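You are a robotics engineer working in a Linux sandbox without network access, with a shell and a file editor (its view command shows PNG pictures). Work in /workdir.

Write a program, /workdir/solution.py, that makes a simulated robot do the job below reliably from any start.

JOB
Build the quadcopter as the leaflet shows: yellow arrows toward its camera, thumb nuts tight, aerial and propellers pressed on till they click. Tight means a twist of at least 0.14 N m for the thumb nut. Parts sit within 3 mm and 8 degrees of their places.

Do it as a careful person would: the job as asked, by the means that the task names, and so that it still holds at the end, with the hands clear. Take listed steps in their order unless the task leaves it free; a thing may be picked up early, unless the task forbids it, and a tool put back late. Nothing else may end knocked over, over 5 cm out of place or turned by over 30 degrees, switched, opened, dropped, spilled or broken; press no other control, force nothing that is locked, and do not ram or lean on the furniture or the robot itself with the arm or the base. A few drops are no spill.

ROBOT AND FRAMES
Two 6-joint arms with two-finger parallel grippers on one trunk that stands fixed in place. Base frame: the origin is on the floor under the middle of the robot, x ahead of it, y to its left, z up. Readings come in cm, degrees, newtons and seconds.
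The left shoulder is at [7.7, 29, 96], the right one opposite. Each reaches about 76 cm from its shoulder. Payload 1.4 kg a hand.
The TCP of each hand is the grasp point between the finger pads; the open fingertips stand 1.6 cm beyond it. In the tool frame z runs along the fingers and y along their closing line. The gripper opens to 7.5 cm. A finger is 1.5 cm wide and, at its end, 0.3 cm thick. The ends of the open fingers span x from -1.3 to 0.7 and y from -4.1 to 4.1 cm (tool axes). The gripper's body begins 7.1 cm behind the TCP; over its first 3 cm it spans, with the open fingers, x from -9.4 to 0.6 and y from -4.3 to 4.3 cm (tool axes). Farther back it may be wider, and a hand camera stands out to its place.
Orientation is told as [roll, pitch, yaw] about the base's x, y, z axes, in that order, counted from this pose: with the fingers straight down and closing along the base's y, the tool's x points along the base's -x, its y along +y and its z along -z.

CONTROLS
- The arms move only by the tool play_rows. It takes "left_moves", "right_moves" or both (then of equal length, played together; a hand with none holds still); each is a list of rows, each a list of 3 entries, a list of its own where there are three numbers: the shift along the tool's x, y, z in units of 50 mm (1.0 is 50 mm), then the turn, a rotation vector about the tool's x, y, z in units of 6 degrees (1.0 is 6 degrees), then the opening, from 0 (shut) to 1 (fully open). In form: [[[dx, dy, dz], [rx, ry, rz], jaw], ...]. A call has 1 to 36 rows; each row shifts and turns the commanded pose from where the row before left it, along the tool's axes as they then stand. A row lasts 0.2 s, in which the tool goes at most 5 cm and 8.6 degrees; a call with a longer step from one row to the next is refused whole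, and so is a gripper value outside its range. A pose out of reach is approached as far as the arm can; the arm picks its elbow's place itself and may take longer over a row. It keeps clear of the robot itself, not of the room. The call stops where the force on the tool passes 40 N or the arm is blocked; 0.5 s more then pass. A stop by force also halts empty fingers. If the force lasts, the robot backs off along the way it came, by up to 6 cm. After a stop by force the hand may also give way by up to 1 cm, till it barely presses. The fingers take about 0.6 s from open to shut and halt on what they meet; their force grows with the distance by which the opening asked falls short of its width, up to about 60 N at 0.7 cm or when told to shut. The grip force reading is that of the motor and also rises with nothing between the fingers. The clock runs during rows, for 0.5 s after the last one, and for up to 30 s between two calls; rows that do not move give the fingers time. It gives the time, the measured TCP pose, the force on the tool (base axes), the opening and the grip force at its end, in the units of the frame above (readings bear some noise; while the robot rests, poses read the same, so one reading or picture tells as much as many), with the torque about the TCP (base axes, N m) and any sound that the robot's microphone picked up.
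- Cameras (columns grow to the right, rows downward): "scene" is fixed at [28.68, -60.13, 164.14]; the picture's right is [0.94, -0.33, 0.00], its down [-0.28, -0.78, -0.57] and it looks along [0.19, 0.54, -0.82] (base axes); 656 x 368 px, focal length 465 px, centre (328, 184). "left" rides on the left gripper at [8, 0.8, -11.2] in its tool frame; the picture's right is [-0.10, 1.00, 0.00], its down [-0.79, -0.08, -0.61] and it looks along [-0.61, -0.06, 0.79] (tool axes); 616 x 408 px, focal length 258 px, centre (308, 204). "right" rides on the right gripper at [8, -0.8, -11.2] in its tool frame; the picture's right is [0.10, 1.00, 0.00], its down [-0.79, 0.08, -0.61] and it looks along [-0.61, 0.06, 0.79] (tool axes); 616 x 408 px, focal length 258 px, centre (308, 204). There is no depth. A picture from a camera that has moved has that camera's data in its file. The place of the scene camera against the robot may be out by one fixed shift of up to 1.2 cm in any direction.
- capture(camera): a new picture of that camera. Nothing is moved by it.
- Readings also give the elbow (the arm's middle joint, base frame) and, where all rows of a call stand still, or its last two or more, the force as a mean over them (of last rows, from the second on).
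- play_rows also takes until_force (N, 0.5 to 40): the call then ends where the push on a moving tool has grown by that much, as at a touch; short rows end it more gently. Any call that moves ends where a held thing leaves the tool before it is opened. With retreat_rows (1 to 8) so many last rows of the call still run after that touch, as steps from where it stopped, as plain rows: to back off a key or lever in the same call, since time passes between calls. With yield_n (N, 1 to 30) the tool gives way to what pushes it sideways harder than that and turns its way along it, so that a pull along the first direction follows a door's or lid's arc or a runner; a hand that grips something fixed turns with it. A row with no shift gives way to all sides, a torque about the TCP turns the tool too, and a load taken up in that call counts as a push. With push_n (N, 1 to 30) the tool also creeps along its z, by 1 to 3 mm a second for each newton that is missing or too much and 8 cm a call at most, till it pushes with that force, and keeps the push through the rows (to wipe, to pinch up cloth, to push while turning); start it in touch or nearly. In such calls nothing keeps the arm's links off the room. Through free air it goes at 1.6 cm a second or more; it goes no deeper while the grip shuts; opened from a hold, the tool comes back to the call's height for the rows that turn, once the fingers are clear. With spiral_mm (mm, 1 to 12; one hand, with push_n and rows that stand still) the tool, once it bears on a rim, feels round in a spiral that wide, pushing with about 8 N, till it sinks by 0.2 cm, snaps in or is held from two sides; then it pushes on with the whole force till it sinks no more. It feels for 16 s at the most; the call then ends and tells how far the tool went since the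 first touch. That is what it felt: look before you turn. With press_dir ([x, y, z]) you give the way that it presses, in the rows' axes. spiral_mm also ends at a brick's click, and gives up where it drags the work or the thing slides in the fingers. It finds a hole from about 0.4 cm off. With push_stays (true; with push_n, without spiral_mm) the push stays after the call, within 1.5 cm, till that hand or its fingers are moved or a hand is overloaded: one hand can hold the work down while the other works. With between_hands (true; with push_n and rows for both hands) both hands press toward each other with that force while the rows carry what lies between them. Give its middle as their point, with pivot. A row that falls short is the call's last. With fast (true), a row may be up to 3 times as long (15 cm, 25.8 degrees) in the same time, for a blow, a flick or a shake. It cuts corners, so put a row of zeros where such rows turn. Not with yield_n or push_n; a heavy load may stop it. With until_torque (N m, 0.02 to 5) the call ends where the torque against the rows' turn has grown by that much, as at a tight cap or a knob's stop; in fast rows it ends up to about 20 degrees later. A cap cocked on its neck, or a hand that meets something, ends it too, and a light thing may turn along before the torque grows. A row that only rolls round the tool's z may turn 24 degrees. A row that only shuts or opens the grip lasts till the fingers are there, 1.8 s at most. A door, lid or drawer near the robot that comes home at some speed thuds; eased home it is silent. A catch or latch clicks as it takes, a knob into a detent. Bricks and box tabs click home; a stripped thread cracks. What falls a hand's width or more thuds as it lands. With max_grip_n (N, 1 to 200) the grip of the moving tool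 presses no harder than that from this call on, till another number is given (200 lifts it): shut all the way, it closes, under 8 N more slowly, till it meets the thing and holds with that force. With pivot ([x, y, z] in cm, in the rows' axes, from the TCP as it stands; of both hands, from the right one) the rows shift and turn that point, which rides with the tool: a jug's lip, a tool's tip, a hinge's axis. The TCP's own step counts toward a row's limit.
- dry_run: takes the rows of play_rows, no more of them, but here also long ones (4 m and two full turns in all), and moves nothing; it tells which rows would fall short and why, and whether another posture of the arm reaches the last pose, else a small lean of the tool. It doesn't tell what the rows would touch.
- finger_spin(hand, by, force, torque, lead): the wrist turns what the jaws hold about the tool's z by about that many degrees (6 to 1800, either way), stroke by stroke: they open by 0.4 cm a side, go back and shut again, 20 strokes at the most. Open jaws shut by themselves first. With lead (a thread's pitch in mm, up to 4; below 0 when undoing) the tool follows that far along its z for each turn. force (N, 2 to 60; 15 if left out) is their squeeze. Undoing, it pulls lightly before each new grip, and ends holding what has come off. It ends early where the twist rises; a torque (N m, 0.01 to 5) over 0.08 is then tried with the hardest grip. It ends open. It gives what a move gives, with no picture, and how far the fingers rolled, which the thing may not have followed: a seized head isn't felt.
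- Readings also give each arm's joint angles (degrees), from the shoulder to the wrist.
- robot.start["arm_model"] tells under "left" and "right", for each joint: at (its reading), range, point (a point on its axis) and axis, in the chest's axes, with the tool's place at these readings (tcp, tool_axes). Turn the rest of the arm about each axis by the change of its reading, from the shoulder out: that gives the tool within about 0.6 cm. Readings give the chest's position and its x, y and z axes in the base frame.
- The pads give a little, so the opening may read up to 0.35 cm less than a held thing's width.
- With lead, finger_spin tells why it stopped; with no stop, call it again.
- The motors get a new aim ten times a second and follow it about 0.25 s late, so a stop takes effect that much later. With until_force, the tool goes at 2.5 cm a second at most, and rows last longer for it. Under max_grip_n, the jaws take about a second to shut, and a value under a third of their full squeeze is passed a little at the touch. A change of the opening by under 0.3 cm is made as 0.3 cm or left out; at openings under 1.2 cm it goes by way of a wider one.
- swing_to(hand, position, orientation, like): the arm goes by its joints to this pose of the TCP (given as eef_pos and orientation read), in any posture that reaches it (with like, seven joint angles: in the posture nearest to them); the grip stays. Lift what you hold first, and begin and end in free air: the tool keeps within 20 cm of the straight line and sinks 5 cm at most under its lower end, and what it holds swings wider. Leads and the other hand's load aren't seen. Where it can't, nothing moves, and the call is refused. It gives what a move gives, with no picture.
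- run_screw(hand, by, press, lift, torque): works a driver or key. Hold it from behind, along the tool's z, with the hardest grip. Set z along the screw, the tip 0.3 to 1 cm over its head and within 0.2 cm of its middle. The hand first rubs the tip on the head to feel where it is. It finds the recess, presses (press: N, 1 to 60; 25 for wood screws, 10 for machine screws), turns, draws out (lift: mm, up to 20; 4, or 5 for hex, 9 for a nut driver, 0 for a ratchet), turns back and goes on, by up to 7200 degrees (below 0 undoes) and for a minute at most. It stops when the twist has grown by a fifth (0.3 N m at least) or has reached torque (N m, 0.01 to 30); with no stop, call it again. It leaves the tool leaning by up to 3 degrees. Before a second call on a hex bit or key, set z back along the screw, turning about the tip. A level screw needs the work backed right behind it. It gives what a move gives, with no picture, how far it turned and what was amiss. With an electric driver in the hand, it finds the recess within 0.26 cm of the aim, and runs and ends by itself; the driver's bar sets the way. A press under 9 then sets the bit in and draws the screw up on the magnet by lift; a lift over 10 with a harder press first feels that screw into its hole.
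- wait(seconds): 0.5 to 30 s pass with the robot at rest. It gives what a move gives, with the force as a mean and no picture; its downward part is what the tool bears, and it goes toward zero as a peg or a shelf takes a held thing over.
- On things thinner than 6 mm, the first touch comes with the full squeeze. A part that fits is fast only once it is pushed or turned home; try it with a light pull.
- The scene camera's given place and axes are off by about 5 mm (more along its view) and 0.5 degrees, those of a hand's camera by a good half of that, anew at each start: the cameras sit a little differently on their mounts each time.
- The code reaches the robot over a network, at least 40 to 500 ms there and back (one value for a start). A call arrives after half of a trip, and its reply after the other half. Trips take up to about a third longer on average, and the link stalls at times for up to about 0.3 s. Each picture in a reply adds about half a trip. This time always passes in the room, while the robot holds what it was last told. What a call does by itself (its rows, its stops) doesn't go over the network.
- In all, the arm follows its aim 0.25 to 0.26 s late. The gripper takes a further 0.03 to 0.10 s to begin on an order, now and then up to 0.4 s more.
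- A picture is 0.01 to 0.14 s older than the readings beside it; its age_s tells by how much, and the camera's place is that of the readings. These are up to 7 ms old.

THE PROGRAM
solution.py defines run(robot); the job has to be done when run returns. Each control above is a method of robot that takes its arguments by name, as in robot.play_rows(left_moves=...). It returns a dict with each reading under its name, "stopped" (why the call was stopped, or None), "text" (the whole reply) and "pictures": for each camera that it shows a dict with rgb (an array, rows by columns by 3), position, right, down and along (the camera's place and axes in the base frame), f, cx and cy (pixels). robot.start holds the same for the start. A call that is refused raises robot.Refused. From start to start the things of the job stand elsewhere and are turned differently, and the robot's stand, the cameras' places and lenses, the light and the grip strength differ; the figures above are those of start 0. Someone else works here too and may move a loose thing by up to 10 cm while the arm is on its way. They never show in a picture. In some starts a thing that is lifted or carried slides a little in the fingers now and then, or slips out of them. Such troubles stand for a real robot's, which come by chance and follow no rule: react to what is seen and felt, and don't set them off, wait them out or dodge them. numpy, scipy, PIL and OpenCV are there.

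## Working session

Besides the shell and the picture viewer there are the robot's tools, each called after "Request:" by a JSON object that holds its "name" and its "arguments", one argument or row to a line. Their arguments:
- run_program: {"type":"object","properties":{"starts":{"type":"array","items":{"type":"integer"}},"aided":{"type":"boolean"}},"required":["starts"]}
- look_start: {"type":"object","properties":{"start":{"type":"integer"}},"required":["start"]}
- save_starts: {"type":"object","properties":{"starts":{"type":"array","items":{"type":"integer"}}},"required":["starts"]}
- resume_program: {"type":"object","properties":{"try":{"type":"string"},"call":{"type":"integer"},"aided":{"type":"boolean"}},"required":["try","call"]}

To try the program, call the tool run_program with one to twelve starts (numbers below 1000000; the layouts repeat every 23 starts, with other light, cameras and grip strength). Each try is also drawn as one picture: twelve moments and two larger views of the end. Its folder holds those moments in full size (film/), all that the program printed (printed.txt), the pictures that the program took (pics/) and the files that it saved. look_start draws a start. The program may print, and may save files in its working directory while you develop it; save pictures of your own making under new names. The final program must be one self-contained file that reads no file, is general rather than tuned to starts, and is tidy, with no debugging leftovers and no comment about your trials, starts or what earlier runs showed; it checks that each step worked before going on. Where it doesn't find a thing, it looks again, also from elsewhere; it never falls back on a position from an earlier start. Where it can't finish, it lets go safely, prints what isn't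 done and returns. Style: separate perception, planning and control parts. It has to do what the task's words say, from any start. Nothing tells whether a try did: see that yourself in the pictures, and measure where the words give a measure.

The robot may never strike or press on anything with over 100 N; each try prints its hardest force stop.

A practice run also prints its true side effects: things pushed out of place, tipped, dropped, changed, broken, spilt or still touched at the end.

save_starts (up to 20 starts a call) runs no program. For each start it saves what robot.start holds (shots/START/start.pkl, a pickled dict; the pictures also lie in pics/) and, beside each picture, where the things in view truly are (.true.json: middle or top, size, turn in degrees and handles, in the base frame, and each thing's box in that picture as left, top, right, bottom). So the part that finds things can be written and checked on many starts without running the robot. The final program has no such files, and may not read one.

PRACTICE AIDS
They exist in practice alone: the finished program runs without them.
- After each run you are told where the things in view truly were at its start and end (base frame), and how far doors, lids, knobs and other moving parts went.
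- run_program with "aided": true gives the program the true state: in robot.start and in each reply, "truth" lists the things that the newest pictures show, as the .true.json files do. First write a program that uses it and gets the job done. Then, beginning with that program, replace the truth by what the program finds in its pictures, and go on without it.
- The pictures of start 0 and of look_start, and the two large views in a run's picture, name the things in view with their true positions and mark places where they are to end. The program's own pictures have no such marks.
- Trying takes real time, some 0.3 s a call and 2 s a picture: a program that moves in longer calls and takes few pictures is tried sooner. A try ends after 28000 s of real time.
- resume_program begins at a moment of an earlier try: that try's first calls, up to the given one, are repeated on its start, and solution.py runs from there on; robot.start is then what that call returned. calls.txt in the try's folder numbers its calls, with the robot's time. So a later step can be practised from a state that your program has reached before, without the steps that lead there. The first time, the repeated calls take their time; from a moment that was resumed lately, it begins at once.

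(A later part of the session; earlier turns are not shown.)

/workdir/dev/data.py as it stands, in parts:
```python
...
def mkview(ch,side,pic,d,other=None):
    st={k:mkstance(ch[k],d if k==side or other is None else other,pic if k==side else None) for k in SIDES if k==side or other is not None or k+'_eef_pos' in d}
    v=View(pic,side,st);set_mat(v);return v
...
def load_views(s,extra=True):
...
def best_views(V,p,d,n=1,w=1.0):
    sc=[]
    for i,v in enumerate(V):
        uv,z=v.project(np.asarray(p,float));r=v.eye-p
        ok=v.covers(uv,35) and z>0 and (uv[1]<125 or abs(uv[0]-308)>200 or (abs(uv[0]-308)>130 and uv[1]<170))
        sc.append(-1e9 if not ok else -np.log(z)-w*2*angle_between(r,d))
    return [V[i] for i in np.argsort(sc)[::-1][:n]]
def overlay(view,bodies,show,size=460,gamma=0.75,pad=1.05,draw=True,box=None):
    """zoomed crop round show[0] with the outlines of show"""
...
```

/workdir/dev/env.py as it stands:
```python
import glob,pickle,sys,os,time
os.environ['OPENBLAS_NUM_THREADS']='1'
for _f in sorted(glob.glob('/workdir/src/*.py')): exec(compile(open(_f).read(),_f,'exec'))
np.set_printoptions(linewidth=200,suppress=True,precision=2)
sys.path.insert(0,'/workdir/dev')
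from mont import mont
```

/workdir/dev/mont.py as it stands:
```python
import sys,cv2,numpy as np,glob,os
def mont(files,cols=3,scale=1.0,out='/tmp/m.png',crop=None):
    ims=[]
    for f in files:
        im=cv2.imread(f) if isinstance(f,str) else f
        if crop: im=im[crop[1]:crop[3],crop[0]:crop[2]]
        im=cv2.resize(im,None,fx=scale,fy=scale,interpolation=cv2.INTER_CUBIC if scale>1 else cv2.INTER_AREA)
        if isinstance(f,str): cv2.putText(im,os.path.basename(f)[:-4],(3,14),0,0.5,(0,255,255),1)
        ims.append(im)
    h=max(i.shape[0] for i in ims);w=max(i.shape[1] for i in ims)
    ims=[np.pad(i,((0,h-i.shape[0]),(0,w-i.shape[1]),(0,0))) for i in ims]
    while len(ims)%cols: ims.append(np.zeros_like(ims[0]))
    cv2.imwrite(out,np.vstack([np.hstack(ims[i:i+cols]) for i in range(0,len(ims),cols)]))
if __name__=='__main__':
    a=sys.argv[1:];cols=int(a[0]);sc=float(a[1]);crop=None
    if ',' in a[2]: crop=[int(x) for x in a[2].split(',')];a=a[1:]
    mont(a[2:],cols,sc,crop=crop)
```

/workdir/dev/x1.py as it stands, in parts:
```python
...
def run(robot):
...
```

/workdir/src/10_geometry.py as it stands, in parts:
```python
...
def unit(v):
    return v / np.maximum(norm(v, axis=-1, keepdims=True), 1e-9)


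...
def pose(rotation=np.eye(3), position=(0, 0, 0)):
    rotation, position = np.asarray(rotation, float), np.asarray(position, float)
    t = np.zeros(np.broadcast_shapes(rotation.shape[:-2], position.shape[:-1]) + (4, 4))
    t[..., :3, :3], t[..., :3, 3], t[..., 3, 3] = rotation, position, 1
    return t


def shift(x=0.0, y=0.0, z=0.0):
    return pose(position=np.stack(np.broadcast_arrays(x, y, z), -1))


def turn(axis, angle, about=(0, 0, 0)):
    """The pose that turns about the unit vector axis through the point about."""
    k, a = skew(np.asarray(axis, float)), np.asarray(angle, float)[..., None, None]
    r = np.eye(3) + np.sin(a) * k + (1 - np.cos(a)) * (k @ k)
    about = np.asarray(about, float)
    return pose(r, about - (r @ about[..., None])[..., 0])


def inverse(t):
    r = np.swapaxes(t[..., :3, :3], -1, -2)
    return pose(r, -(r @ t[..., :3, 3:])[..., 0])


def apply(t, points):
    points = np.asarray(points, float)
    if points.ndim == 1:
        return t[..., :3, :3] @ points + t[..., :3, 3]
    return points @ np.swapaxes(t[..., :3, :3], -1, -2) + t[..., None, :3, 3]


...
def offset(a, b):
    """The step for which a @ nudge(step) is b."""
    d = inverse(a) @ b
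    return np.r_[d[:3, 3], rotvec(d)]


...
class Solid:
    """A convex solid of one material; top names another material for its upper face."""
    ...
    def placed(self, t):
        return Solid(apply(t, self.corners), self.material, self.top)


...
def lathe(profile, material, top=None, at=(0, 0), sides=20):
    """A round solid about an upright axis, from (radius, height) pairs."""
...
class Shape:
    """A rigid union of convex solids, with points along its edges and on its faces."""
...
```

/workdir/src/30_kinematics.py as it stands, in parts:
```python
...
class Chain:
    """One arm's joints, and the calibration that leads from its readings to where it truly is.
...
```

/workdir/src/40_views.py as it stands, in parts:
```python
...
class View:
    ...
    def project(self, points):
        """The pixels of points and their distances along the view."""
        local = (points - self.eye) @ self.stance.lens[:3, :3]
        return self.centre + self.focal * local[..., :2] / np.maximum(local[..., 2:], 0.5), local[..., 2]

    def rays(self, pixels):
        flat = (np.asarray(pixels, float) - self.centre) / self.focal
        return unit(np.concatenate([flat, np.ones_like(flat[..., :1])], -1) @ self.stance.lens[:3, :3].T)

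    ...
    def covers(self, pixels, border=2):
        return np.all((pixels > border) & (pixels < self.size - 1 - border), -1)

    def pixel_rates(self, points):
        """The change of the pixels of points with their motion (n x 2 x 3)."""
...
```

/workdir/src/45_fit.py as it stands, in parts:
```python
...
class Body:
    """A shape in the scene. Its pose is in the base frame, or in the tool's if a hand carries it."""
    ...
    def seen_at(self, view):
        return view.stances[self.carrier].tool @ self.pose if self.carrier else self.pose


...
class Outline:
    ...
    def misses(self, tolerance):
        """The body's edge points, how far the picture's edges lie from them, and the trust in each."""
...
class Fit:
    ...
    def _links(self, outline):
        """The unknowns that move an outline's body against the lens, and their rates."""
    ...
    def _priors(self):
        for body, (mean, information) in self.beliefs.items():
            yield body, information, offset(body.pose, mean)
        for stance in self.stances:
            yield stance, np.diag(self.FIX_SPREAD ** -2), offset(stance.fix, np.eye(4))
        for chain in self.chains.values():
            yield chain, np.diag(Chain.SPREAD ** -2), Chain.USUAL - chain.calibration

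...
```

```bash
cd /workdir; cat > dev/shapes.py <<'E'
class P(dict):
    __getattr__=dict.__getitem__
def section_solids(secs,sign):
    ring=lambda z,x0,x1,yi,yo,yi0,yo0:[(x0,sign*yi0,z),(x1,sign*yi,z),(x0,sign*yo0,z),(x1,sign*yo,z)]
    return [Solid(ring(*a)+ring(*b),'dark') for a,b in zip(secs,secs[1:])]
PF=P(z0=1.6,a0=-.9,b0=.2,i0=0,o0=.25, a1=-1.6,b1=.45,i1=0,o1=.55, a2=-3.3,b2=.85,i2=.15,o2=1.6, a3=-4.6,b3=1.1,i3=.25,o3=2.1,z4=-5.,a4=-7,b4=1.3,i4=.3,o4=2.6)
def finger_solids(p,sign=1):
    zs=[p.z0,0,-2,-3.5,p.z4]
    return section_solids([(z,p[f'a{k}'],p[f'b{k}'],p[f'i{k}'],p[f'o{k}'],p[f'i{k}'],p[f'o{k}']) for k,z in enumerate(zs)],sign)
FINGERS=[Shape(finger_solids(PF,s)) for s in (1,-1)]
PALM=Shape([box((-9.4,.6),(-4.3,4.3),(-9,-7.1),'dark'),box((-8.5,1.2),(-3.9,3.9),(-7.1,-5.2),'dark'),rod(3,(-15,-9),'dark',at=(-4.4,0),sides=8)])
def hand_bodies(stance,own):
    return [Body(FINGERS[0],shift(y=stance.width/2),stance.side),Body(FINGERS[1],shift(y=-stance.width/2),stance.side),Body(PALM,np.eye(4),stance.side)]
def edge_weights(shape,solids):
    """edge points as a linear map of the corners"""
    W=np.zeros((len(shape.edge_points),len(shape.corners)));first=np.cumsum([0]+[len(s.corners) for s in solids])
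    for i,(p,t,f) in enumerate(zip(shape.edge_points,shape.edge_tangents,shape.edge_faces[:,0])):
        k=np.searchsorted(shape.starts,f,'right')-1;d=solids[k].corners-p;s=d@t;on=np.flatnonzero(norm(d-s[:,None]*t,axis=1)<1e-5)
        a,b=on[s[on].argmin()],on[s[on].argmax()];u=-s[a]/(s[b]-s[a]);W[i,first[k]+a]=1-u;W[i,first[k]+b]=u
    return W
def fit_params(models,p,free,fits,rounds=(3,2,2),sd=.15,verbose=True):
    """models: list of (builder(p)->solids, setter(shape), is_mine(body)); fits: list of Fit"""
    p0=np.array([p[k] for k in free]);n=len(free)
    for reach in rounds:
        D={}
        for build,setter in models:
            solids=build(p);shape=Shape(solids);setter(shape);W=edge_weights(shape,solids);d=[]
            for k in free:
                q=P(p);q[k]+=1e-3;d.append(W@(np.vstack([s.corners for s in build(q)])-shape.corners)/1e-3)
            D[shape]=np.stack(d,-1)
        H=np.eye(n)/sd**2;g=(p0-[p[k] for k in free])/sd**2;res=[]
        for fit in fits:
            fit.run(reach);A=fit.information;B=np.zeros((fit.size,n));tol=max(reach/3,.7)
            for o in fit.outlines:
                if o.body.shape not in D: continue
                pts,gaps,trust=o.misses(tol);pull=np.sum(o.view.pixel_rates(pts)*o.across[...,None],1)
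                w=trust*np.where(o.clear,1,.3)/.8**2;J=np.einsum('ni,nik->nk',pull@o.body.seen_at(o.view)[:3,:3],D[o.body.shape][o.rows])
                used,rates=fit._links(o);K=np.hstack([pull,np.cross(pts,pull)])@rates
                H+=J.T*w@J;g+=J.T*w@gaps;B[used]+=K.T*w@J;res.append(np.c_[gaps,trust])
            H-=B.T@np.linalg.solve(A,B)
        step=np.linalg.solve(H,g)
        for k,s in zip(free,step): p[k]+=s
        res=np.vstack(res)
    for build,setter in models: setter(Shape(build(p)))
    if verbose:
        s=np.sqrt(np.diag(np.linalg.inv(H)));print('n',len(res),'trust %.2f rms %.2f'%(res[:,1].mean(),np.sqrt(np.average(res[:,0]**2,weights=res[:,1]))),'last step %.3f'%abs(step).max())
        print(', '.join(f'{k}={p[k]:.3f}'+(f'(±{e:.2f})' if e>.015 else '') for k,e in zip(free,s)))
E
cat > /tmp/a.py <<'E'
exec(open('/workdir/dev/env.py').read());exec(open('/workdir/dev/data.py').read());exec(open('/workdir/dev/shapes.py').read())
st,ch,V=load_views(0)
W=[v for v in V if v.stance.width<7.3][:3]+[V[5]]
mont([overlay(W[0],[],[],800,0.5,box=(308,230,90)),overlay(W[2],[],[],800,0.5,box=(308,230,140))],2)
E
python /tmp/a.py
```

```text
(no output)
```

View /tmp/m.png

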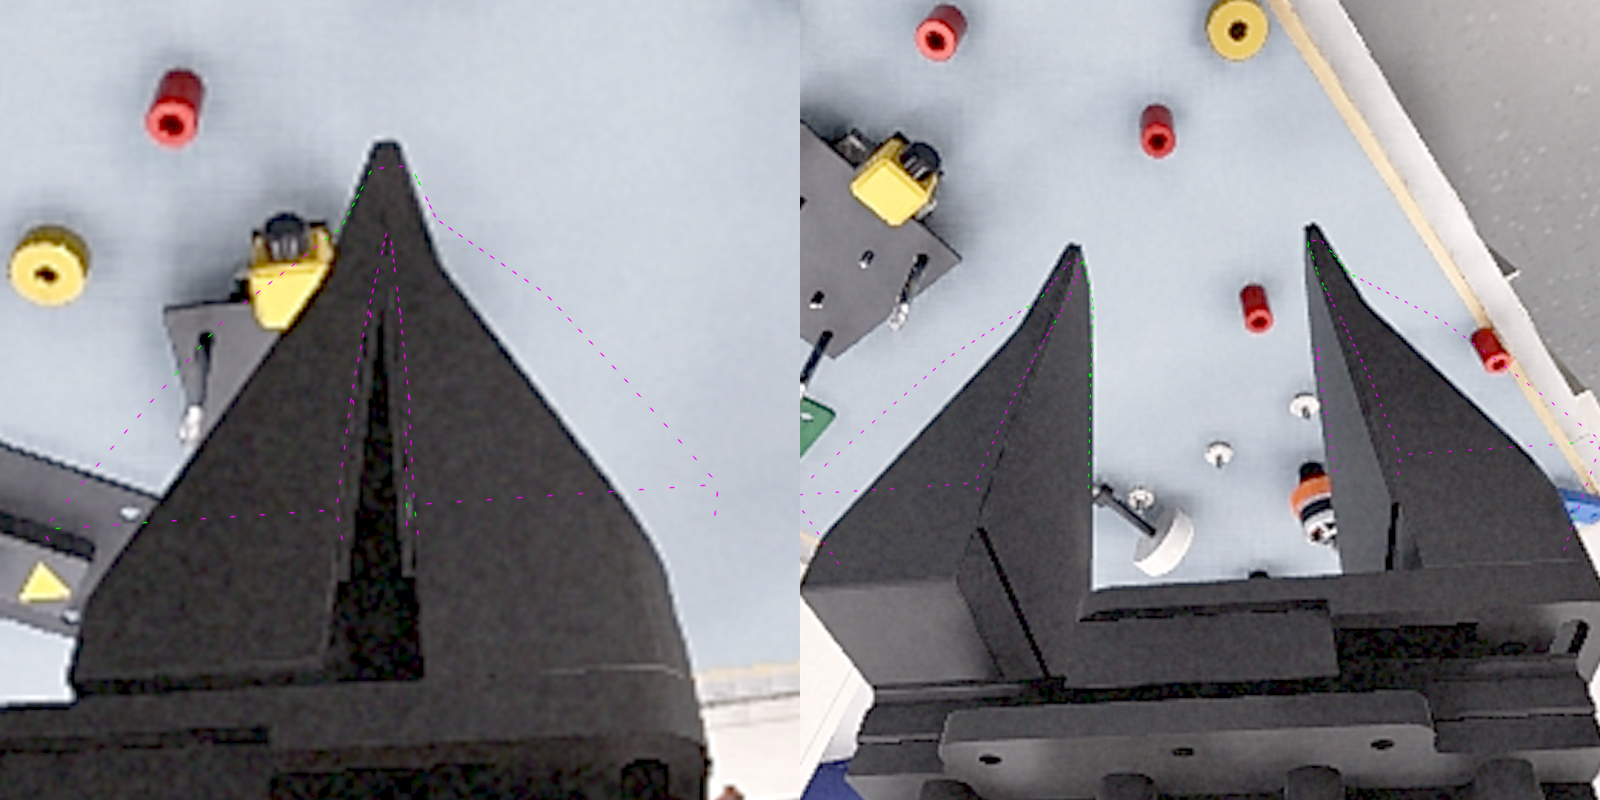

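```bash
cd /workdir; cat > /tmp/a.py <<'E'
exec(open('/workdir/dev/env.py').read());exec(open('/workdir/dev/data.py').read());exec(open('/workdir/dev/shapes.py').read())
st,ch,V=load_views(0)
W=[v for v in V if v.stance.width<7.3][:3]+[V[5]]
def tri(obs):
    A=np.zeros((3,3));b=np.zeros(3)
    for v,h,px,sg in obs:
        uv=(np.array(px)-400)/(400/h)+[308,230];Ti=inverse(v.stance.tool)
        d=Ti[:3,:3]@v.rays(uv);o=apply(Ti,v.eye)-[0,sg*v.stance.width/2,0];Q=np.eye(3)-np.outer(d,d);A+=Q;b+=Q@o
    return np.linalg.solve(A,b)
for n,a,b,sg in [('tipL',(375,145),(270,245),-1),('tipR',(399,143),(517,226),1),('kinkL',(333,268),(227,315),-1),('kinkR',(438,265),(562,302),1),('shL',(88,592),(20,540),-1),('shR',(660,553),(745,468),1),('crL',(335,578),(181,530),-1),('crR',(412,575),(596,505),1),('baseL',(325,655),(160,580),-1)]:
    print(n,tri([(W[0],90,a,sg),(W[2],140,b,sg)]))
print(ch['left'].calibration[10:],ch['left'].mount)
E
python /tmp/a.py
```

```text
tipL [ 0.61 -0.16  1.5 ]
tipR [0.68 0.15 1.35]
kinkL [ 0.6  -0.59 -0.84]
kinkR [ 0.68  0.56 -1.18]
shL [ 0.86 -2.29 -5.33]
shR [ 0.5   2.21 -4.83]
crL [ 0.59 -0.39 -5.13]
crR [ 0.74  0.23 -5.26]
baseL [ 0.72 -0.42 -5.92]
[-0.01 -0.21  0.22 -0.    0.    0.  ] [[ -0.1   -0.79  -0.61   7.97]
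 [  1.    -0.08  -0.06   0.82]
 [  0.    -0.61   0.79 -11.16]
 [  0.     0.     0.     1.  ]]
```

```bash
cd /workdir; python - <<'E'
s=open('dev/shapes.py').read()
i=s.index('def section_solids');j=s.index('FINGERS=')
s=s[:i]+'''def section_solids(secs,sign):
    ring=lambda z,x0,x1,yi,yo:[(x0,sign*yi,z),(x1,sign*yi,z),(x0,sign*yo,z),(x1,sign*yo,z)]
    return [Solid(ring(*a)+ring(*b),'dark') for a,b in zip(secs,secs[1:])]
PF=P(b=.65,z0=1.6,a0=-.7,i0=0,o0=.15, z1=-1.,a1=-2.2,i1=0,o1=.58, z2=-5.1,a2=-5.2,i2=.3,o2=2.25, z3=-6.9,a3=-6.5,i3=.45,o3=2.3)
def finger_solids(p,sign=1):
    return section_solids([(p[f'z{k}'],p[f'a{k}'],p.b,p[f'i{k}'],p[f'o{k}']) for k in range(4)],sign)
'''+s[j:]
s=s.replace("box((-8.5,1.2),(-3.9,3.9),(-7.1,-5.2),'dark')","box((-8.5,.6),(-3.9,3.9),(-7.1,-6.),'dark')")
open('dev/shapes.py','w').write(s)
E
cat > /tmp/a.py <<'E'
exec(open('/workdir/dev/env.py').read());exec(open('/workdir/dev/data.py').read());exec(open('/workdir/dev/shapes.py').read())
st,ch,V=load_views(0)
W=[v for v in V if v.stance.width<7.3][:3]+[V[5],V[8],V[12]]
fits=[Fit(W,[],{},chains={'left':ch['left']})]
for s in range(1,23):
    st=pickle.load(open(f'/workdir/shots/{s}/start.pkl','rb'));c={k:Chain(st,k) for k in SIDES}
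    for k in SIDES:
        v=mkview(c,k,st['pictures'][k],st);v.mat_colour=np.float32([160,172,188]);fits.append(Fit([v],[],{},chains={k:c[k]}))
def setter(i):
    def f(s): FINGERS[i]=s
    return f
t=time.time()
for f in fits: f.run(10,6)
print(time.time()-t)
fit_params([(lambda p:finger_solids(p,1),setter(0)),(lambda p:finger_solids(p,-1),setter(1))],PF,[k for k in PF if k not in('z3','a3','i3','o3')],fits,(6,5,4,3,3,2,2),sd=.3)
C=np.array([list(f.chains.values())[0].calibration[10:] for f in fits]);C[:,3:]*=57.3
print(C[1::2].mean(0),C[1::2].std(0),C[2::2].mean(0),C[2::2].std(0),C[0])
mont([overlay(W[0],[],[],700,0.5,box=(308,230,90)),overlay(W[2],[],[],700,0.5,box=(308,230,140))],2)
E
python /tmp/a.py
```

```text
1.7392442226409912
n 13170 trust 0.13 rms 0.56 last step 1.758
b=2.837(±0.02), z0=-6.745, a0=2.225(±0.03), i0=-0.013(±0.30), o0=-2.722, z1=-6.896, a1=1.238(±0.03), i1=-1.925, o1=-1.358, z2=-5.277, a2=-1.626(±0.10), i2=-0.626, o2=0.800
[-0.07  0.13  0.03 -0.04 -0.02  0.02] [0.22 0.19 0.23 0.15 0.17 0.19] [-0.01  0.16 -0.02 -0.03 -0.03 -0.05] [0.16 0.17 0.23 0.09 0.21 0.2 ] [ 0.1  -0.08  0.03 -0.26 -0.25  0.59]
```

View /tmp/m.png

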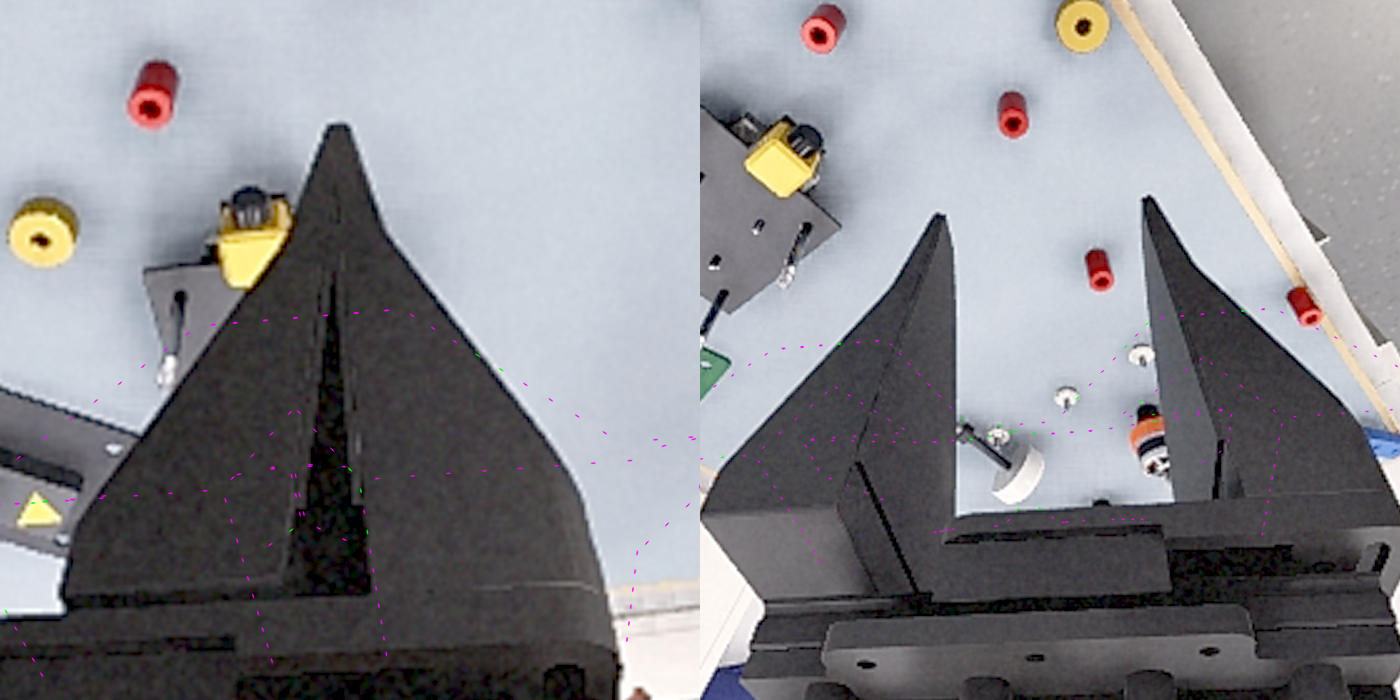

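```bash
cd /workdir; python - <<'E'
s=open('dev/shapes.py').read()
s=s.replace("""            fit.run(reach);A=fit.information;B=np.zeros((fit.size,n));tol=max(reach/3,.7)
            for o in fit.outlines:
                if o.body.shape not in D: continue
                pts,gaps,trust=o.misses(tol);pull=np.sum(o.view.pixel_rates(pts)*o.across[...,None],1)
                w=trust*np.where(o.clear,1,.3)/.8**2;J=np.einsum('ni,nik->nk',pull@o.body.seen_at(o.view)[:3,:3],D[o.body.shape][o.rows])
                used,rates=fit._links(o);K=np.hstack([pull,np.cross(pts,pull)])@rates
                H+=J.T*w@J;g+=J.T*w@gaps;B[used]+=K.T*w@J;res.append(np.c_[gaps,trust])
            H-=B.T@np.linalg.solve(A,B)
""","""            fit.run(reach);A=np.zeros((fit.size,fit.size));r=np.zeros(fit.size);B=np.zeros((fit.size,n));tol=max(reach/3,.7)
            for th,inf,way in fit._priors(): A[np.ix_(fit.slots[th],fit.slots[th])]+=inf;r[fit.slots[th]]+=inf@way
            for o in fit.outlines:
                pts,gaps,trust=o.misses(tol);pull=np.sum(o.view.pixel_rates(pts)*o.across[...,None],1)
                w=trust*np.where(o.clear,1,.3)/.8**2
                used,rates=fit._links(o);K=np.hstack([pull,np.cross(pts,pull)])@rates;A[np.ix_(used,used)]+=K.T*w@K;r[used]+=K.T*w@gaps
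                if o.body.shape not in D: continue
                J=np.einsum('ni,nik->nk',pull@o.body.seen_at(o.view)[:3,:3],D[o.body.shape][o.rows])
                H+=J.T*w@J;g+=J.T*w@gaps;B[used]+=K.T*w@J;res.append(np.c_[gaps,trust])
            H-=B.T@np.linalg.solve(A,B);g-=B.T@np.linalg.solve(A,r)
""")
open('dev/shapes.py','w').write(s)
E
python /tmp/a.py
```

```text
1.6713645458221436
n 13179 trust 0.52 rms 0.47 last step 0.022
b=0.693(±0.04), z0=1.343, a0=-0.418(±0.04), i0=-0.041, o0=0.251, z1=-0.981, a1=-2.346(±0.04), i1=-0.012, o1=0.624, z2=-5.243, a2=-6.685(±0.06), i2=0.410, o2=2.368
[-0.02  0.   -0.03 -0.1  -0.27 -0.28] [0.23 0.18 0.23 0.2  0.16 0.29] [-0.03  0.05 -0.09 -0.23  0.1   0.01] [0.17 0.19 0.22 0.2  0.25 0.28] [ 0.2  -0.19 -0.06 -0.2  -0.64 -0.12]
```

View /tmp/m.png

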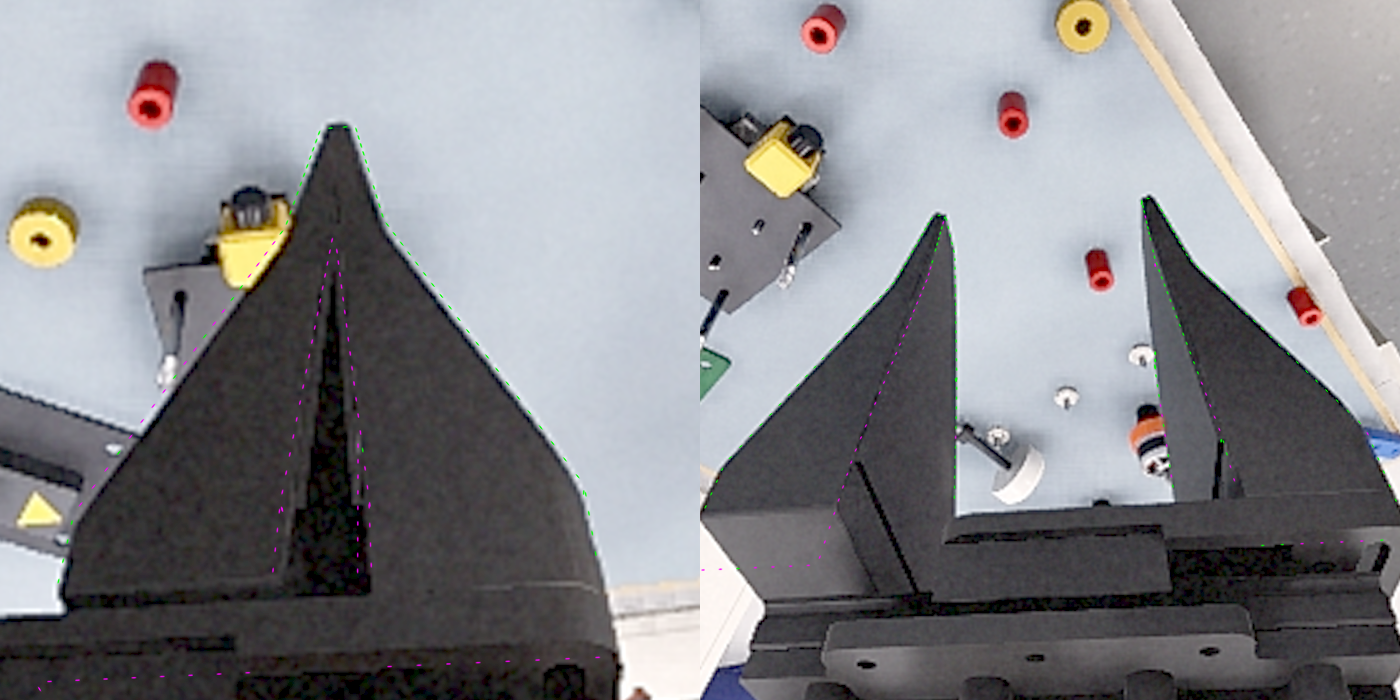

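```bash
cd /workdir; cat >> dev/shapes.py <<'E'
PF.update(b=.6,z0=1.55,a0=-.55,i0=0,o0=.22,z1=-.9,a1=-2.4,i1=0,o1=.6,z2=-5.2,a2=-6.6,i2=.35,o2=2.33,a3=-8)
FINGERS[:]=[Shape(finger_solids(PF,s)) for s in (1,-1)]
CORN=[(1,1),(1,-1),(-1,-1),(-1,1)]
def disc(r,z,m,at=(0,0),sides=12): return rod(r,(z-.02,z+.005),m,at=at,sides=sides)
PB=P(h=3.95,t=.3,ps=3.,pr=.25,pt=3.2,ph=4.4,pc=4.6,cr=.15,gs=1.5,gr=.2,gh=.6,gc=.8,x0=3.8,x1=5.9,cy=1.1,c0=-.2,c1=1.9,lx=6.8,lr=.7,lz=.9,bx0=-3.5,bx1=3.5,by=2.,b0=-2.2)
def base_solids(p):
    s=[box((-p.h,p.h),(-p.h,p.h),(-p.t,0),'dark'),box((p.x0,p.x1),(-p.cy,p.cy),(p.c0,p.c1),'yellow'),
       rod(p.lr,(p.x1,p.lx),'dark',sides=12).placed(shift(z=p.lz)@turn(Y,np.pi/2)),box((p.bx0,p.bx1),(-p.by,p.by),(p.b0,-p.t),'mixed')]
    for a,b in CORN:
        s+=[rod(p.pr,(0,p.pt),'dark',at=(a*p.ps,b*p.ps),sides=8),lathe([(p.pr,p.pt),(p.pr,p.ph),(p.cr,p.pc)],'mixed',at=(a*p.ps,b*p.ps),sides=8),
            lathe([(p.gr,0),(p.gr,p.gh),(p.gr/2,p.gc)],'mixed',at=(a*p.gs,b*p.gs),sides=8)]
    return s
LOOSE=np.diag(np.r_[[1.]*3,rad([10]*3)]**-2)
E
cat > /tmp/a.py <<'E'
exec(open('/workdir/dev/env.py').read());exec(open('/workdir/dev/data.py').read());exec(open('/workdir/dev/shapes.py').read())
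st,ch,V=load_views(0)
base=Body(Shape(base_solids(PB)),shift(55,.2,77.15)@turn(Z,np.pi))
W=[v for v in V if v.covers(v.project(base.pose[:3,3])[0],10) and 3<v.project(base.pose[:3,3])[1]<30]
print(len(W));t=time.time()
f=Fit(W,[base],{base:(base.pose.copy(),LOOSE)}).run(8,4,3);print(time.time()-t,base.pose)
p=base.pose[:3,3]
B=[best_views(W,p,unit(np.array(d,float)),1,1.5)[0] for d in [(-1,0,1),(-1,1,.3),(0,1,1),(0,0,1),(-1,-1,.3),(0,-1,.6)]]
mont([overlay(v,[base],[base],620,0.6) for v in B],3)
E
python /tmp/a.py
```

```text
37
0.6601338386535645 [[-1.   -0.   -0.02 54.86]
 [ 0.   -1.    0.    0.51]
 [-0.02  0.    1.   77.26]
 [ 0.    0.    0.    1.  ]]
```

View /tmp/m.png

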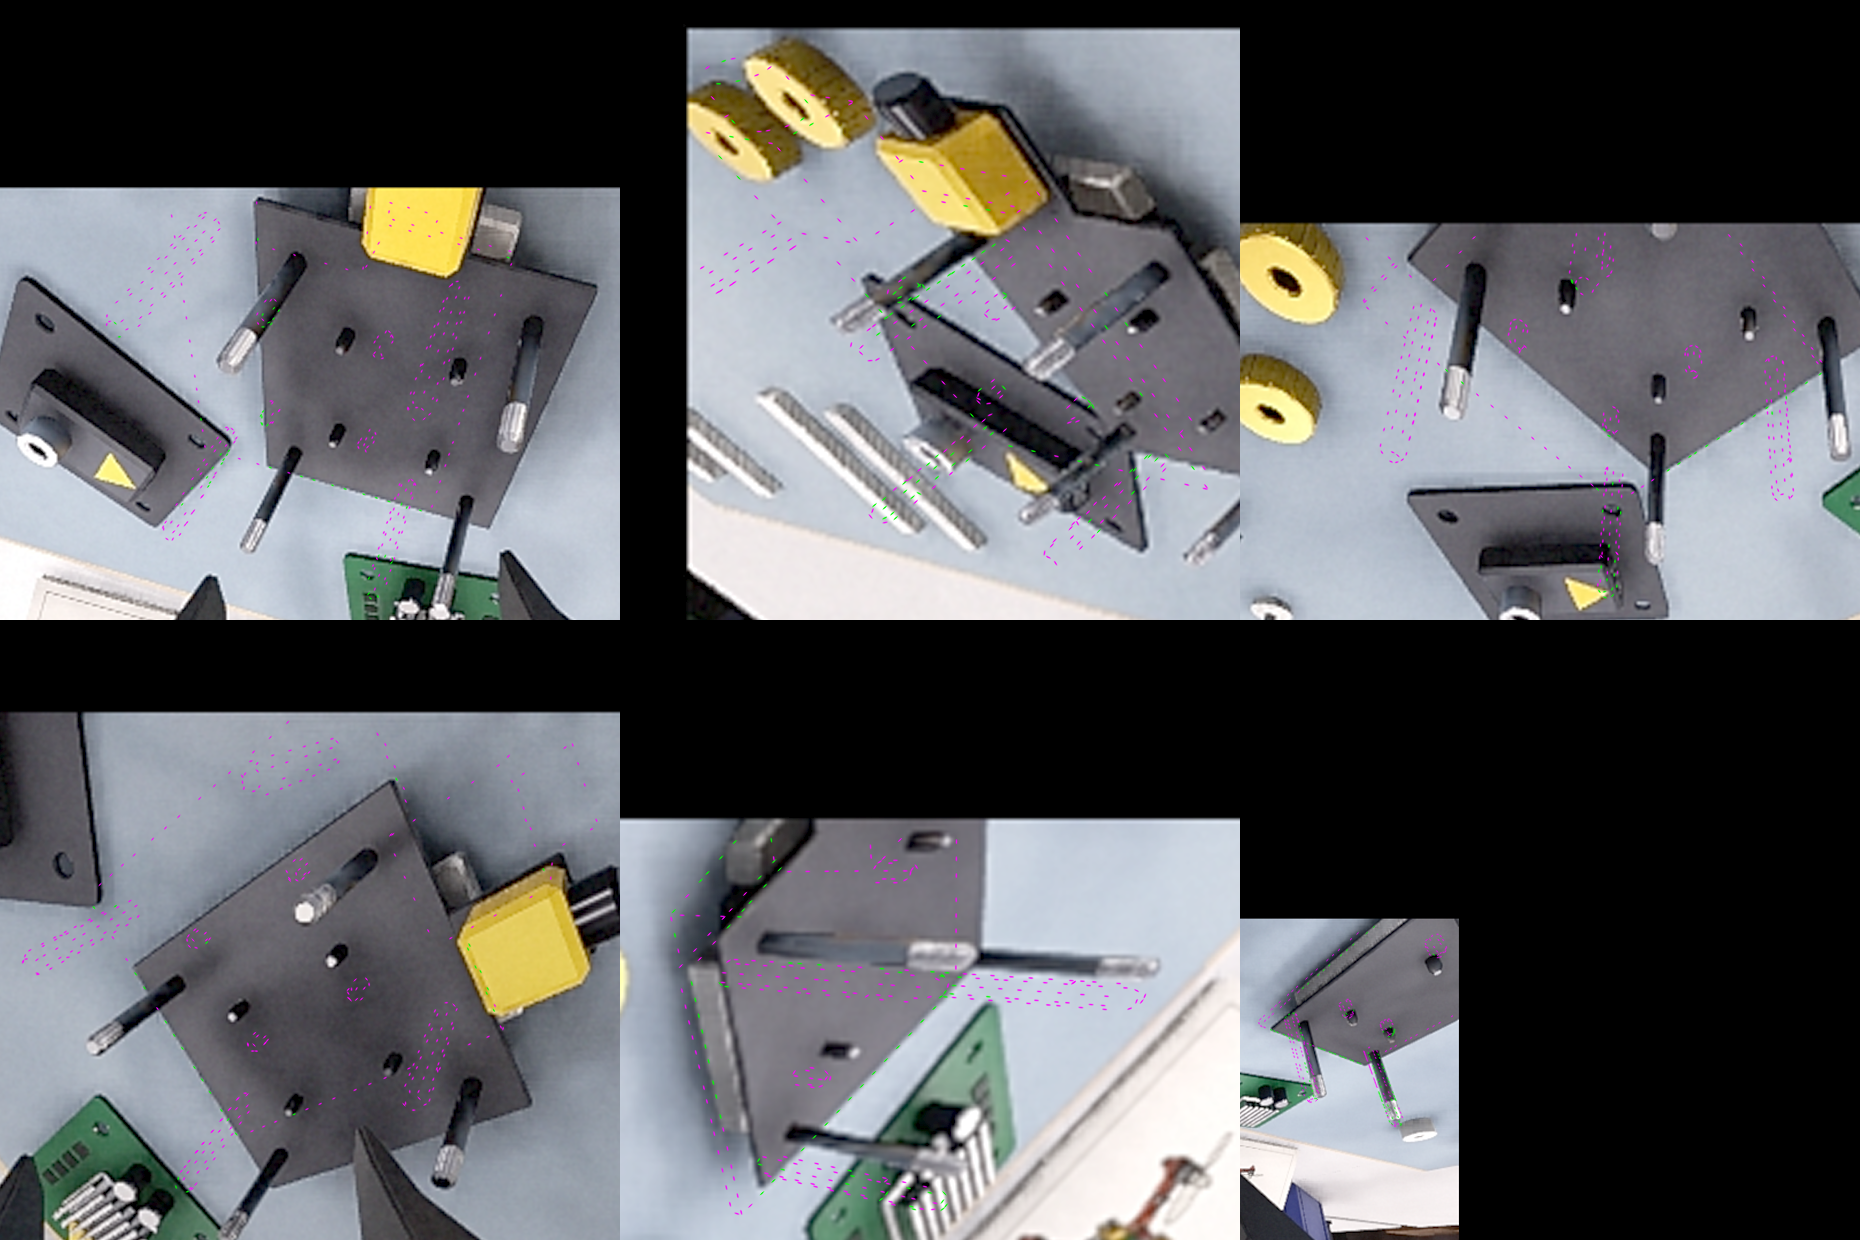

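```bash
cd /workdir; sed -i 's/shift(55,.2,77.15)/shift(54.9,2.2,77.15)/; s/run(8,4,3)/run(12,8,4,3)/' /tmp/a.py; python /tmp/a.py
```

```text
35
0.8786098957061768 [[-1.    0.01 -0.01 55.17]
 [-0.01 -1.   -0.01  2.01]
 [-0.01 -0.01  1.   76.76]
 [ 0.    0.    0.    1.  ]]
```

View /tmp/m.png

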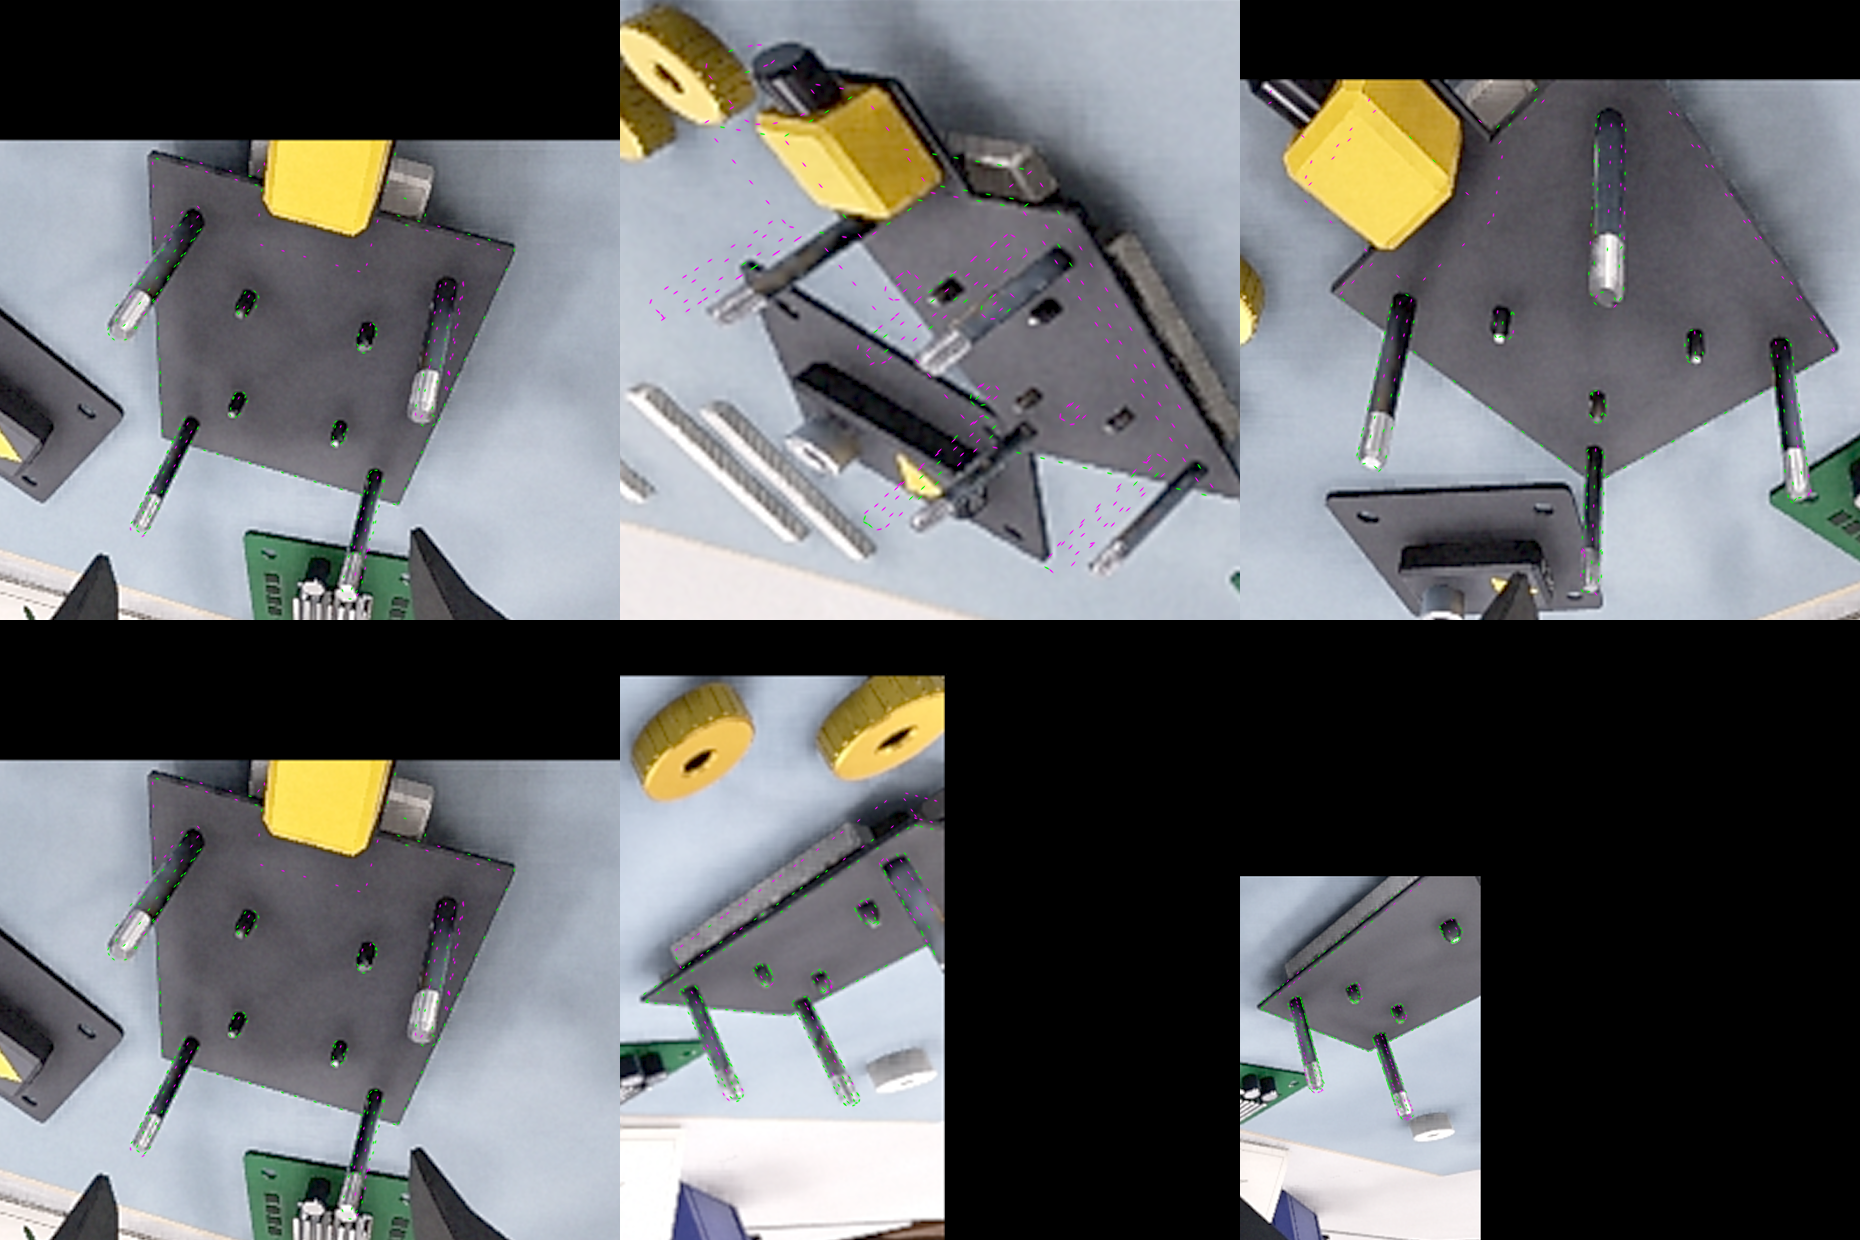

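```bash
cd /workdir; cat >> /tmp/a.py <<'E'
for v in W:
    o=[o for o in f.outlines if o.view is v]
    e=offset(np.eye(4),v.stance.fix)
    print(V.index(v),v.side,np.degrees(v.stance.joints).round(),v.stance.read[:3,3].round(1),e[:3],np.degrees(e[3:]),len(o[0].rows) if o else 0,'%.2f'%o[0].misses(.8)[2].mean() if o else '', '***' if v is B[1] else '')
E
python /tmp/a.py
```

```text
35
0.9481675624847412 [[-1.    0.01 -0.01 55.17]
 [-0.01 -1.   -0.01  2.01]
 [-0.01 -0.01  1.   76.76]
 [ 0.    0.    0.    1.  ]]
2 left [ 37.  46.  59.  49. 111.  18.] [50.5  1.9 90.9] [-0.13 -0.06  0.27] [-0.11  0.09  0.15] 311 0.62 
3 left [ 23.  35.  79.  74. 107.  35.] [38.8 18.7 89.7] [-0.14 -0.16 -0.31] [-0.08 -0.32 -0.37] 265 0.62 
10 left [ 40.  42.  69.  65.  94. -32.] [40.7  5.1 88.8] [0.07 0.4  0.15] [-0.01  0.3  -0.15] 241 0.67 
13 left [-6. 29. 93. 35. 71.  6.] [50.2 29.1 88.6] [ 0.04 -0.09 -0.1 ] [ 0.37 -0.23  0.2 ] 315 0.23 ***
14 left [ 25.  52.  57.  43. 104. -73.] [61.4 13.6 88.9] [-0.22  0.19  0.  ] [ 0.    0.09 -0.36] 113 0.72 
21 left [ 52.  28.  93.  48. 115. -59.] [38.8  4.7 91.1] [0.51 0.11 0.5 ] [ 0.45  0.69 -0.33] 317 0.66 
25 left [ 27.  22. 103.  38.  78. -45.] [40.9 11.7 87.4] [0.25 0.11 0.14] [ 0.19  0.47 -0.14] 203 0.67 
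34 right [ 7. 38. 90. 18. 80. -1.] [ 56.4 -20.9  84.2] [ 0.04  0.15 -0.25] [ 0.01  0.22 -0.05] 328 0.56 
37 right [11. 37. 84. 42. 73. 26.] [ 48.6 -15.1  86.9] [ 0.12 -0.06 -0.03] [ 0.26  0.05 -0.23] 309 0.61 
40 right [ 10.  59.  44.  44.  74. -57.] [ 65.6 -18.7  87.7] [-0.09  0.28 -0.08] [-0.36 -0.21 -0.19] 290 0.54 
41 right [  1.  22. 118.  20.  69.  48.] [ 42.9 -20.5  84.4] [ 0.14 -0.06  0.  ] [ 0.22  0.18 -0.26] 302 0.61 
50 right [19. 32. 95. 44. 95. 14.] [ 42.9 -17.5  84.2] [ 0.09  0.03 -0.03] [ 0.07  0.02 -0.36] 219 0.54 
56 left [28. 56. 47. 43. 90.  0.] [58.   2.1 89.4] [-0.03 -0.01  0.01] [-0.19  0.09  0.2 ] 327 0.62 
57 left [29. 60. 46. 44. 90. -0.] [57.4  2.  85.2] [-0.09  0.13 -0.11] [-0.25  0.1   0.11] 301 0.53 
58 left [25. 57. 54. 39. 88. 42.] [56.9  2.  84.7] [ 0.1  -0.27  0.18] [-0.42 -0.46 -0.  ] 314 0.54 
59 left [24. 50. 71. 30. 88. 86.] [56.8  2.  84.6] [ 0.2  -0.    0.23] [ 0.03 -0.17  0.28] 296 0.54 
60 left [ 32.  57.  55.  39.  92. -42.] [56.9  2.1 84.5] [0.01 0.27 0.21] [0.19 0.19 0.25] 297 0.56 
61 left [ 34.  50.  70.  30.  92. -86.] [57.   2.2 84.6] [0.12 0.02 0.29] [ 0.31  0.16 -0.14] 259 0.60 
64 left [ 7. 50. 64. 45. 90. -0.] [56.9 24.1 84. ] [-0.09 -0.21 -0.13] [ 0.43 -0.1   0.06] 337 0.46 
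68 right [19. 58. 53. 34. 90.  0.] [ 62.  -10.3  84.5] [ 0.14  0.15 -0.08] [ 0.    0.29 -0.05] 312 0.59 
69 right [26. 43. 79. 33. 90. -0.] [51.1 -8.1 83.5] [ 0.21  0.03 -0.09] [ 0.09  0.01 -0.4 ] 231 0.54 
72 right [ 26.  22. 115.  27.  65. -55.] [ 37.9 -10.   83.2] [ 0.15 -0.02 -0.07] [0.17 0.21 0.12] 273 0.58 
73 right [ 17.  37.  85.  54.  55. -82.] [ 45.8 -12.1  86. ] [-0.08  0.24 -0.03] [-0.3   0.2  -0.21] 297 0.55 
74 right [ 17.  37.  85.  54.  55. -82.] [ 45.8 -12.1  86. ] [-0.05  0.29 -0.03] [-0.24  0.21 -0.14] 296 0.55 
76 right [ 17.  37.  85.  54.  55. -82.] [ 45.8 -12.1  86. ] [-0.06  0.24 -0.01] [-0.35  0.17 -0.15] 296 0.54 
77 right [ 17.  37.  85.  54.  55. -82.] [ 45.8 -12.1  86. ] [-0.08  0.21  0.02] [-0.36  0.15 -0.12] 296 0.54 
78 left [ 41.  46.  54.  80.  90. -39.] [39.9  4.1 91.7] [0.07 0.65 0.22] [-0.05  0.35 -0.37] 309 0.64 
79 right [ 17.  37.  85.  54.  55. -82.] [ 45.9 -12.1  86. ] [-0.07  0.27 -0.  ] [-0.25  0.19 -0.11] 296 0.55 
80 left [32. 36. 72. 73. 90. 92.] [39.9  3.9 91.8] [-0.08 -0.37  0.13] [-0.13 -0.28 -0.03] 311 0.66 
81 right [24. 44. 68. 46. 90. -0.] [51.9 -9.3 87.2] [ 0.16  0.03 -0.14] [ 0.21 -0.02 -0.37] 288 0.58 
82 left [26. 50. 74. 34. 90.  0.] [51.5  7.4 80.1] [-0.07 -0.06 -0.13] [-0.12 -0.08  0.06] 178 0.45 
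83 right [24. 44. 68. 46. 90. -0.] [51.9 -9.2 87.2] [ 0.15  0.03 -0.15] [ 0.22 -0.05 -0.36] 286 0.59 
84 left [29. 66. 44. 48. 91.  3.] [55.1  2.5 80.3] [-0.26  0.29 -0.15] [-0.31 -0.04  0.17] 277 0.51 
85 right [24. 44. 68. 46. 90. -0.] [51.9 -9.2 87.2] [ 0.16  0.06 -0.17] [ 0.17 -0.04 -0.25] 287 0.52 
86 right [24. 44. 68. 46. 90. -0.] [51.9 -9.2 87.2] [ 0.15  0.06 -0.15] [ 0.2  -0.01 -0.25] 286 0.59 
```

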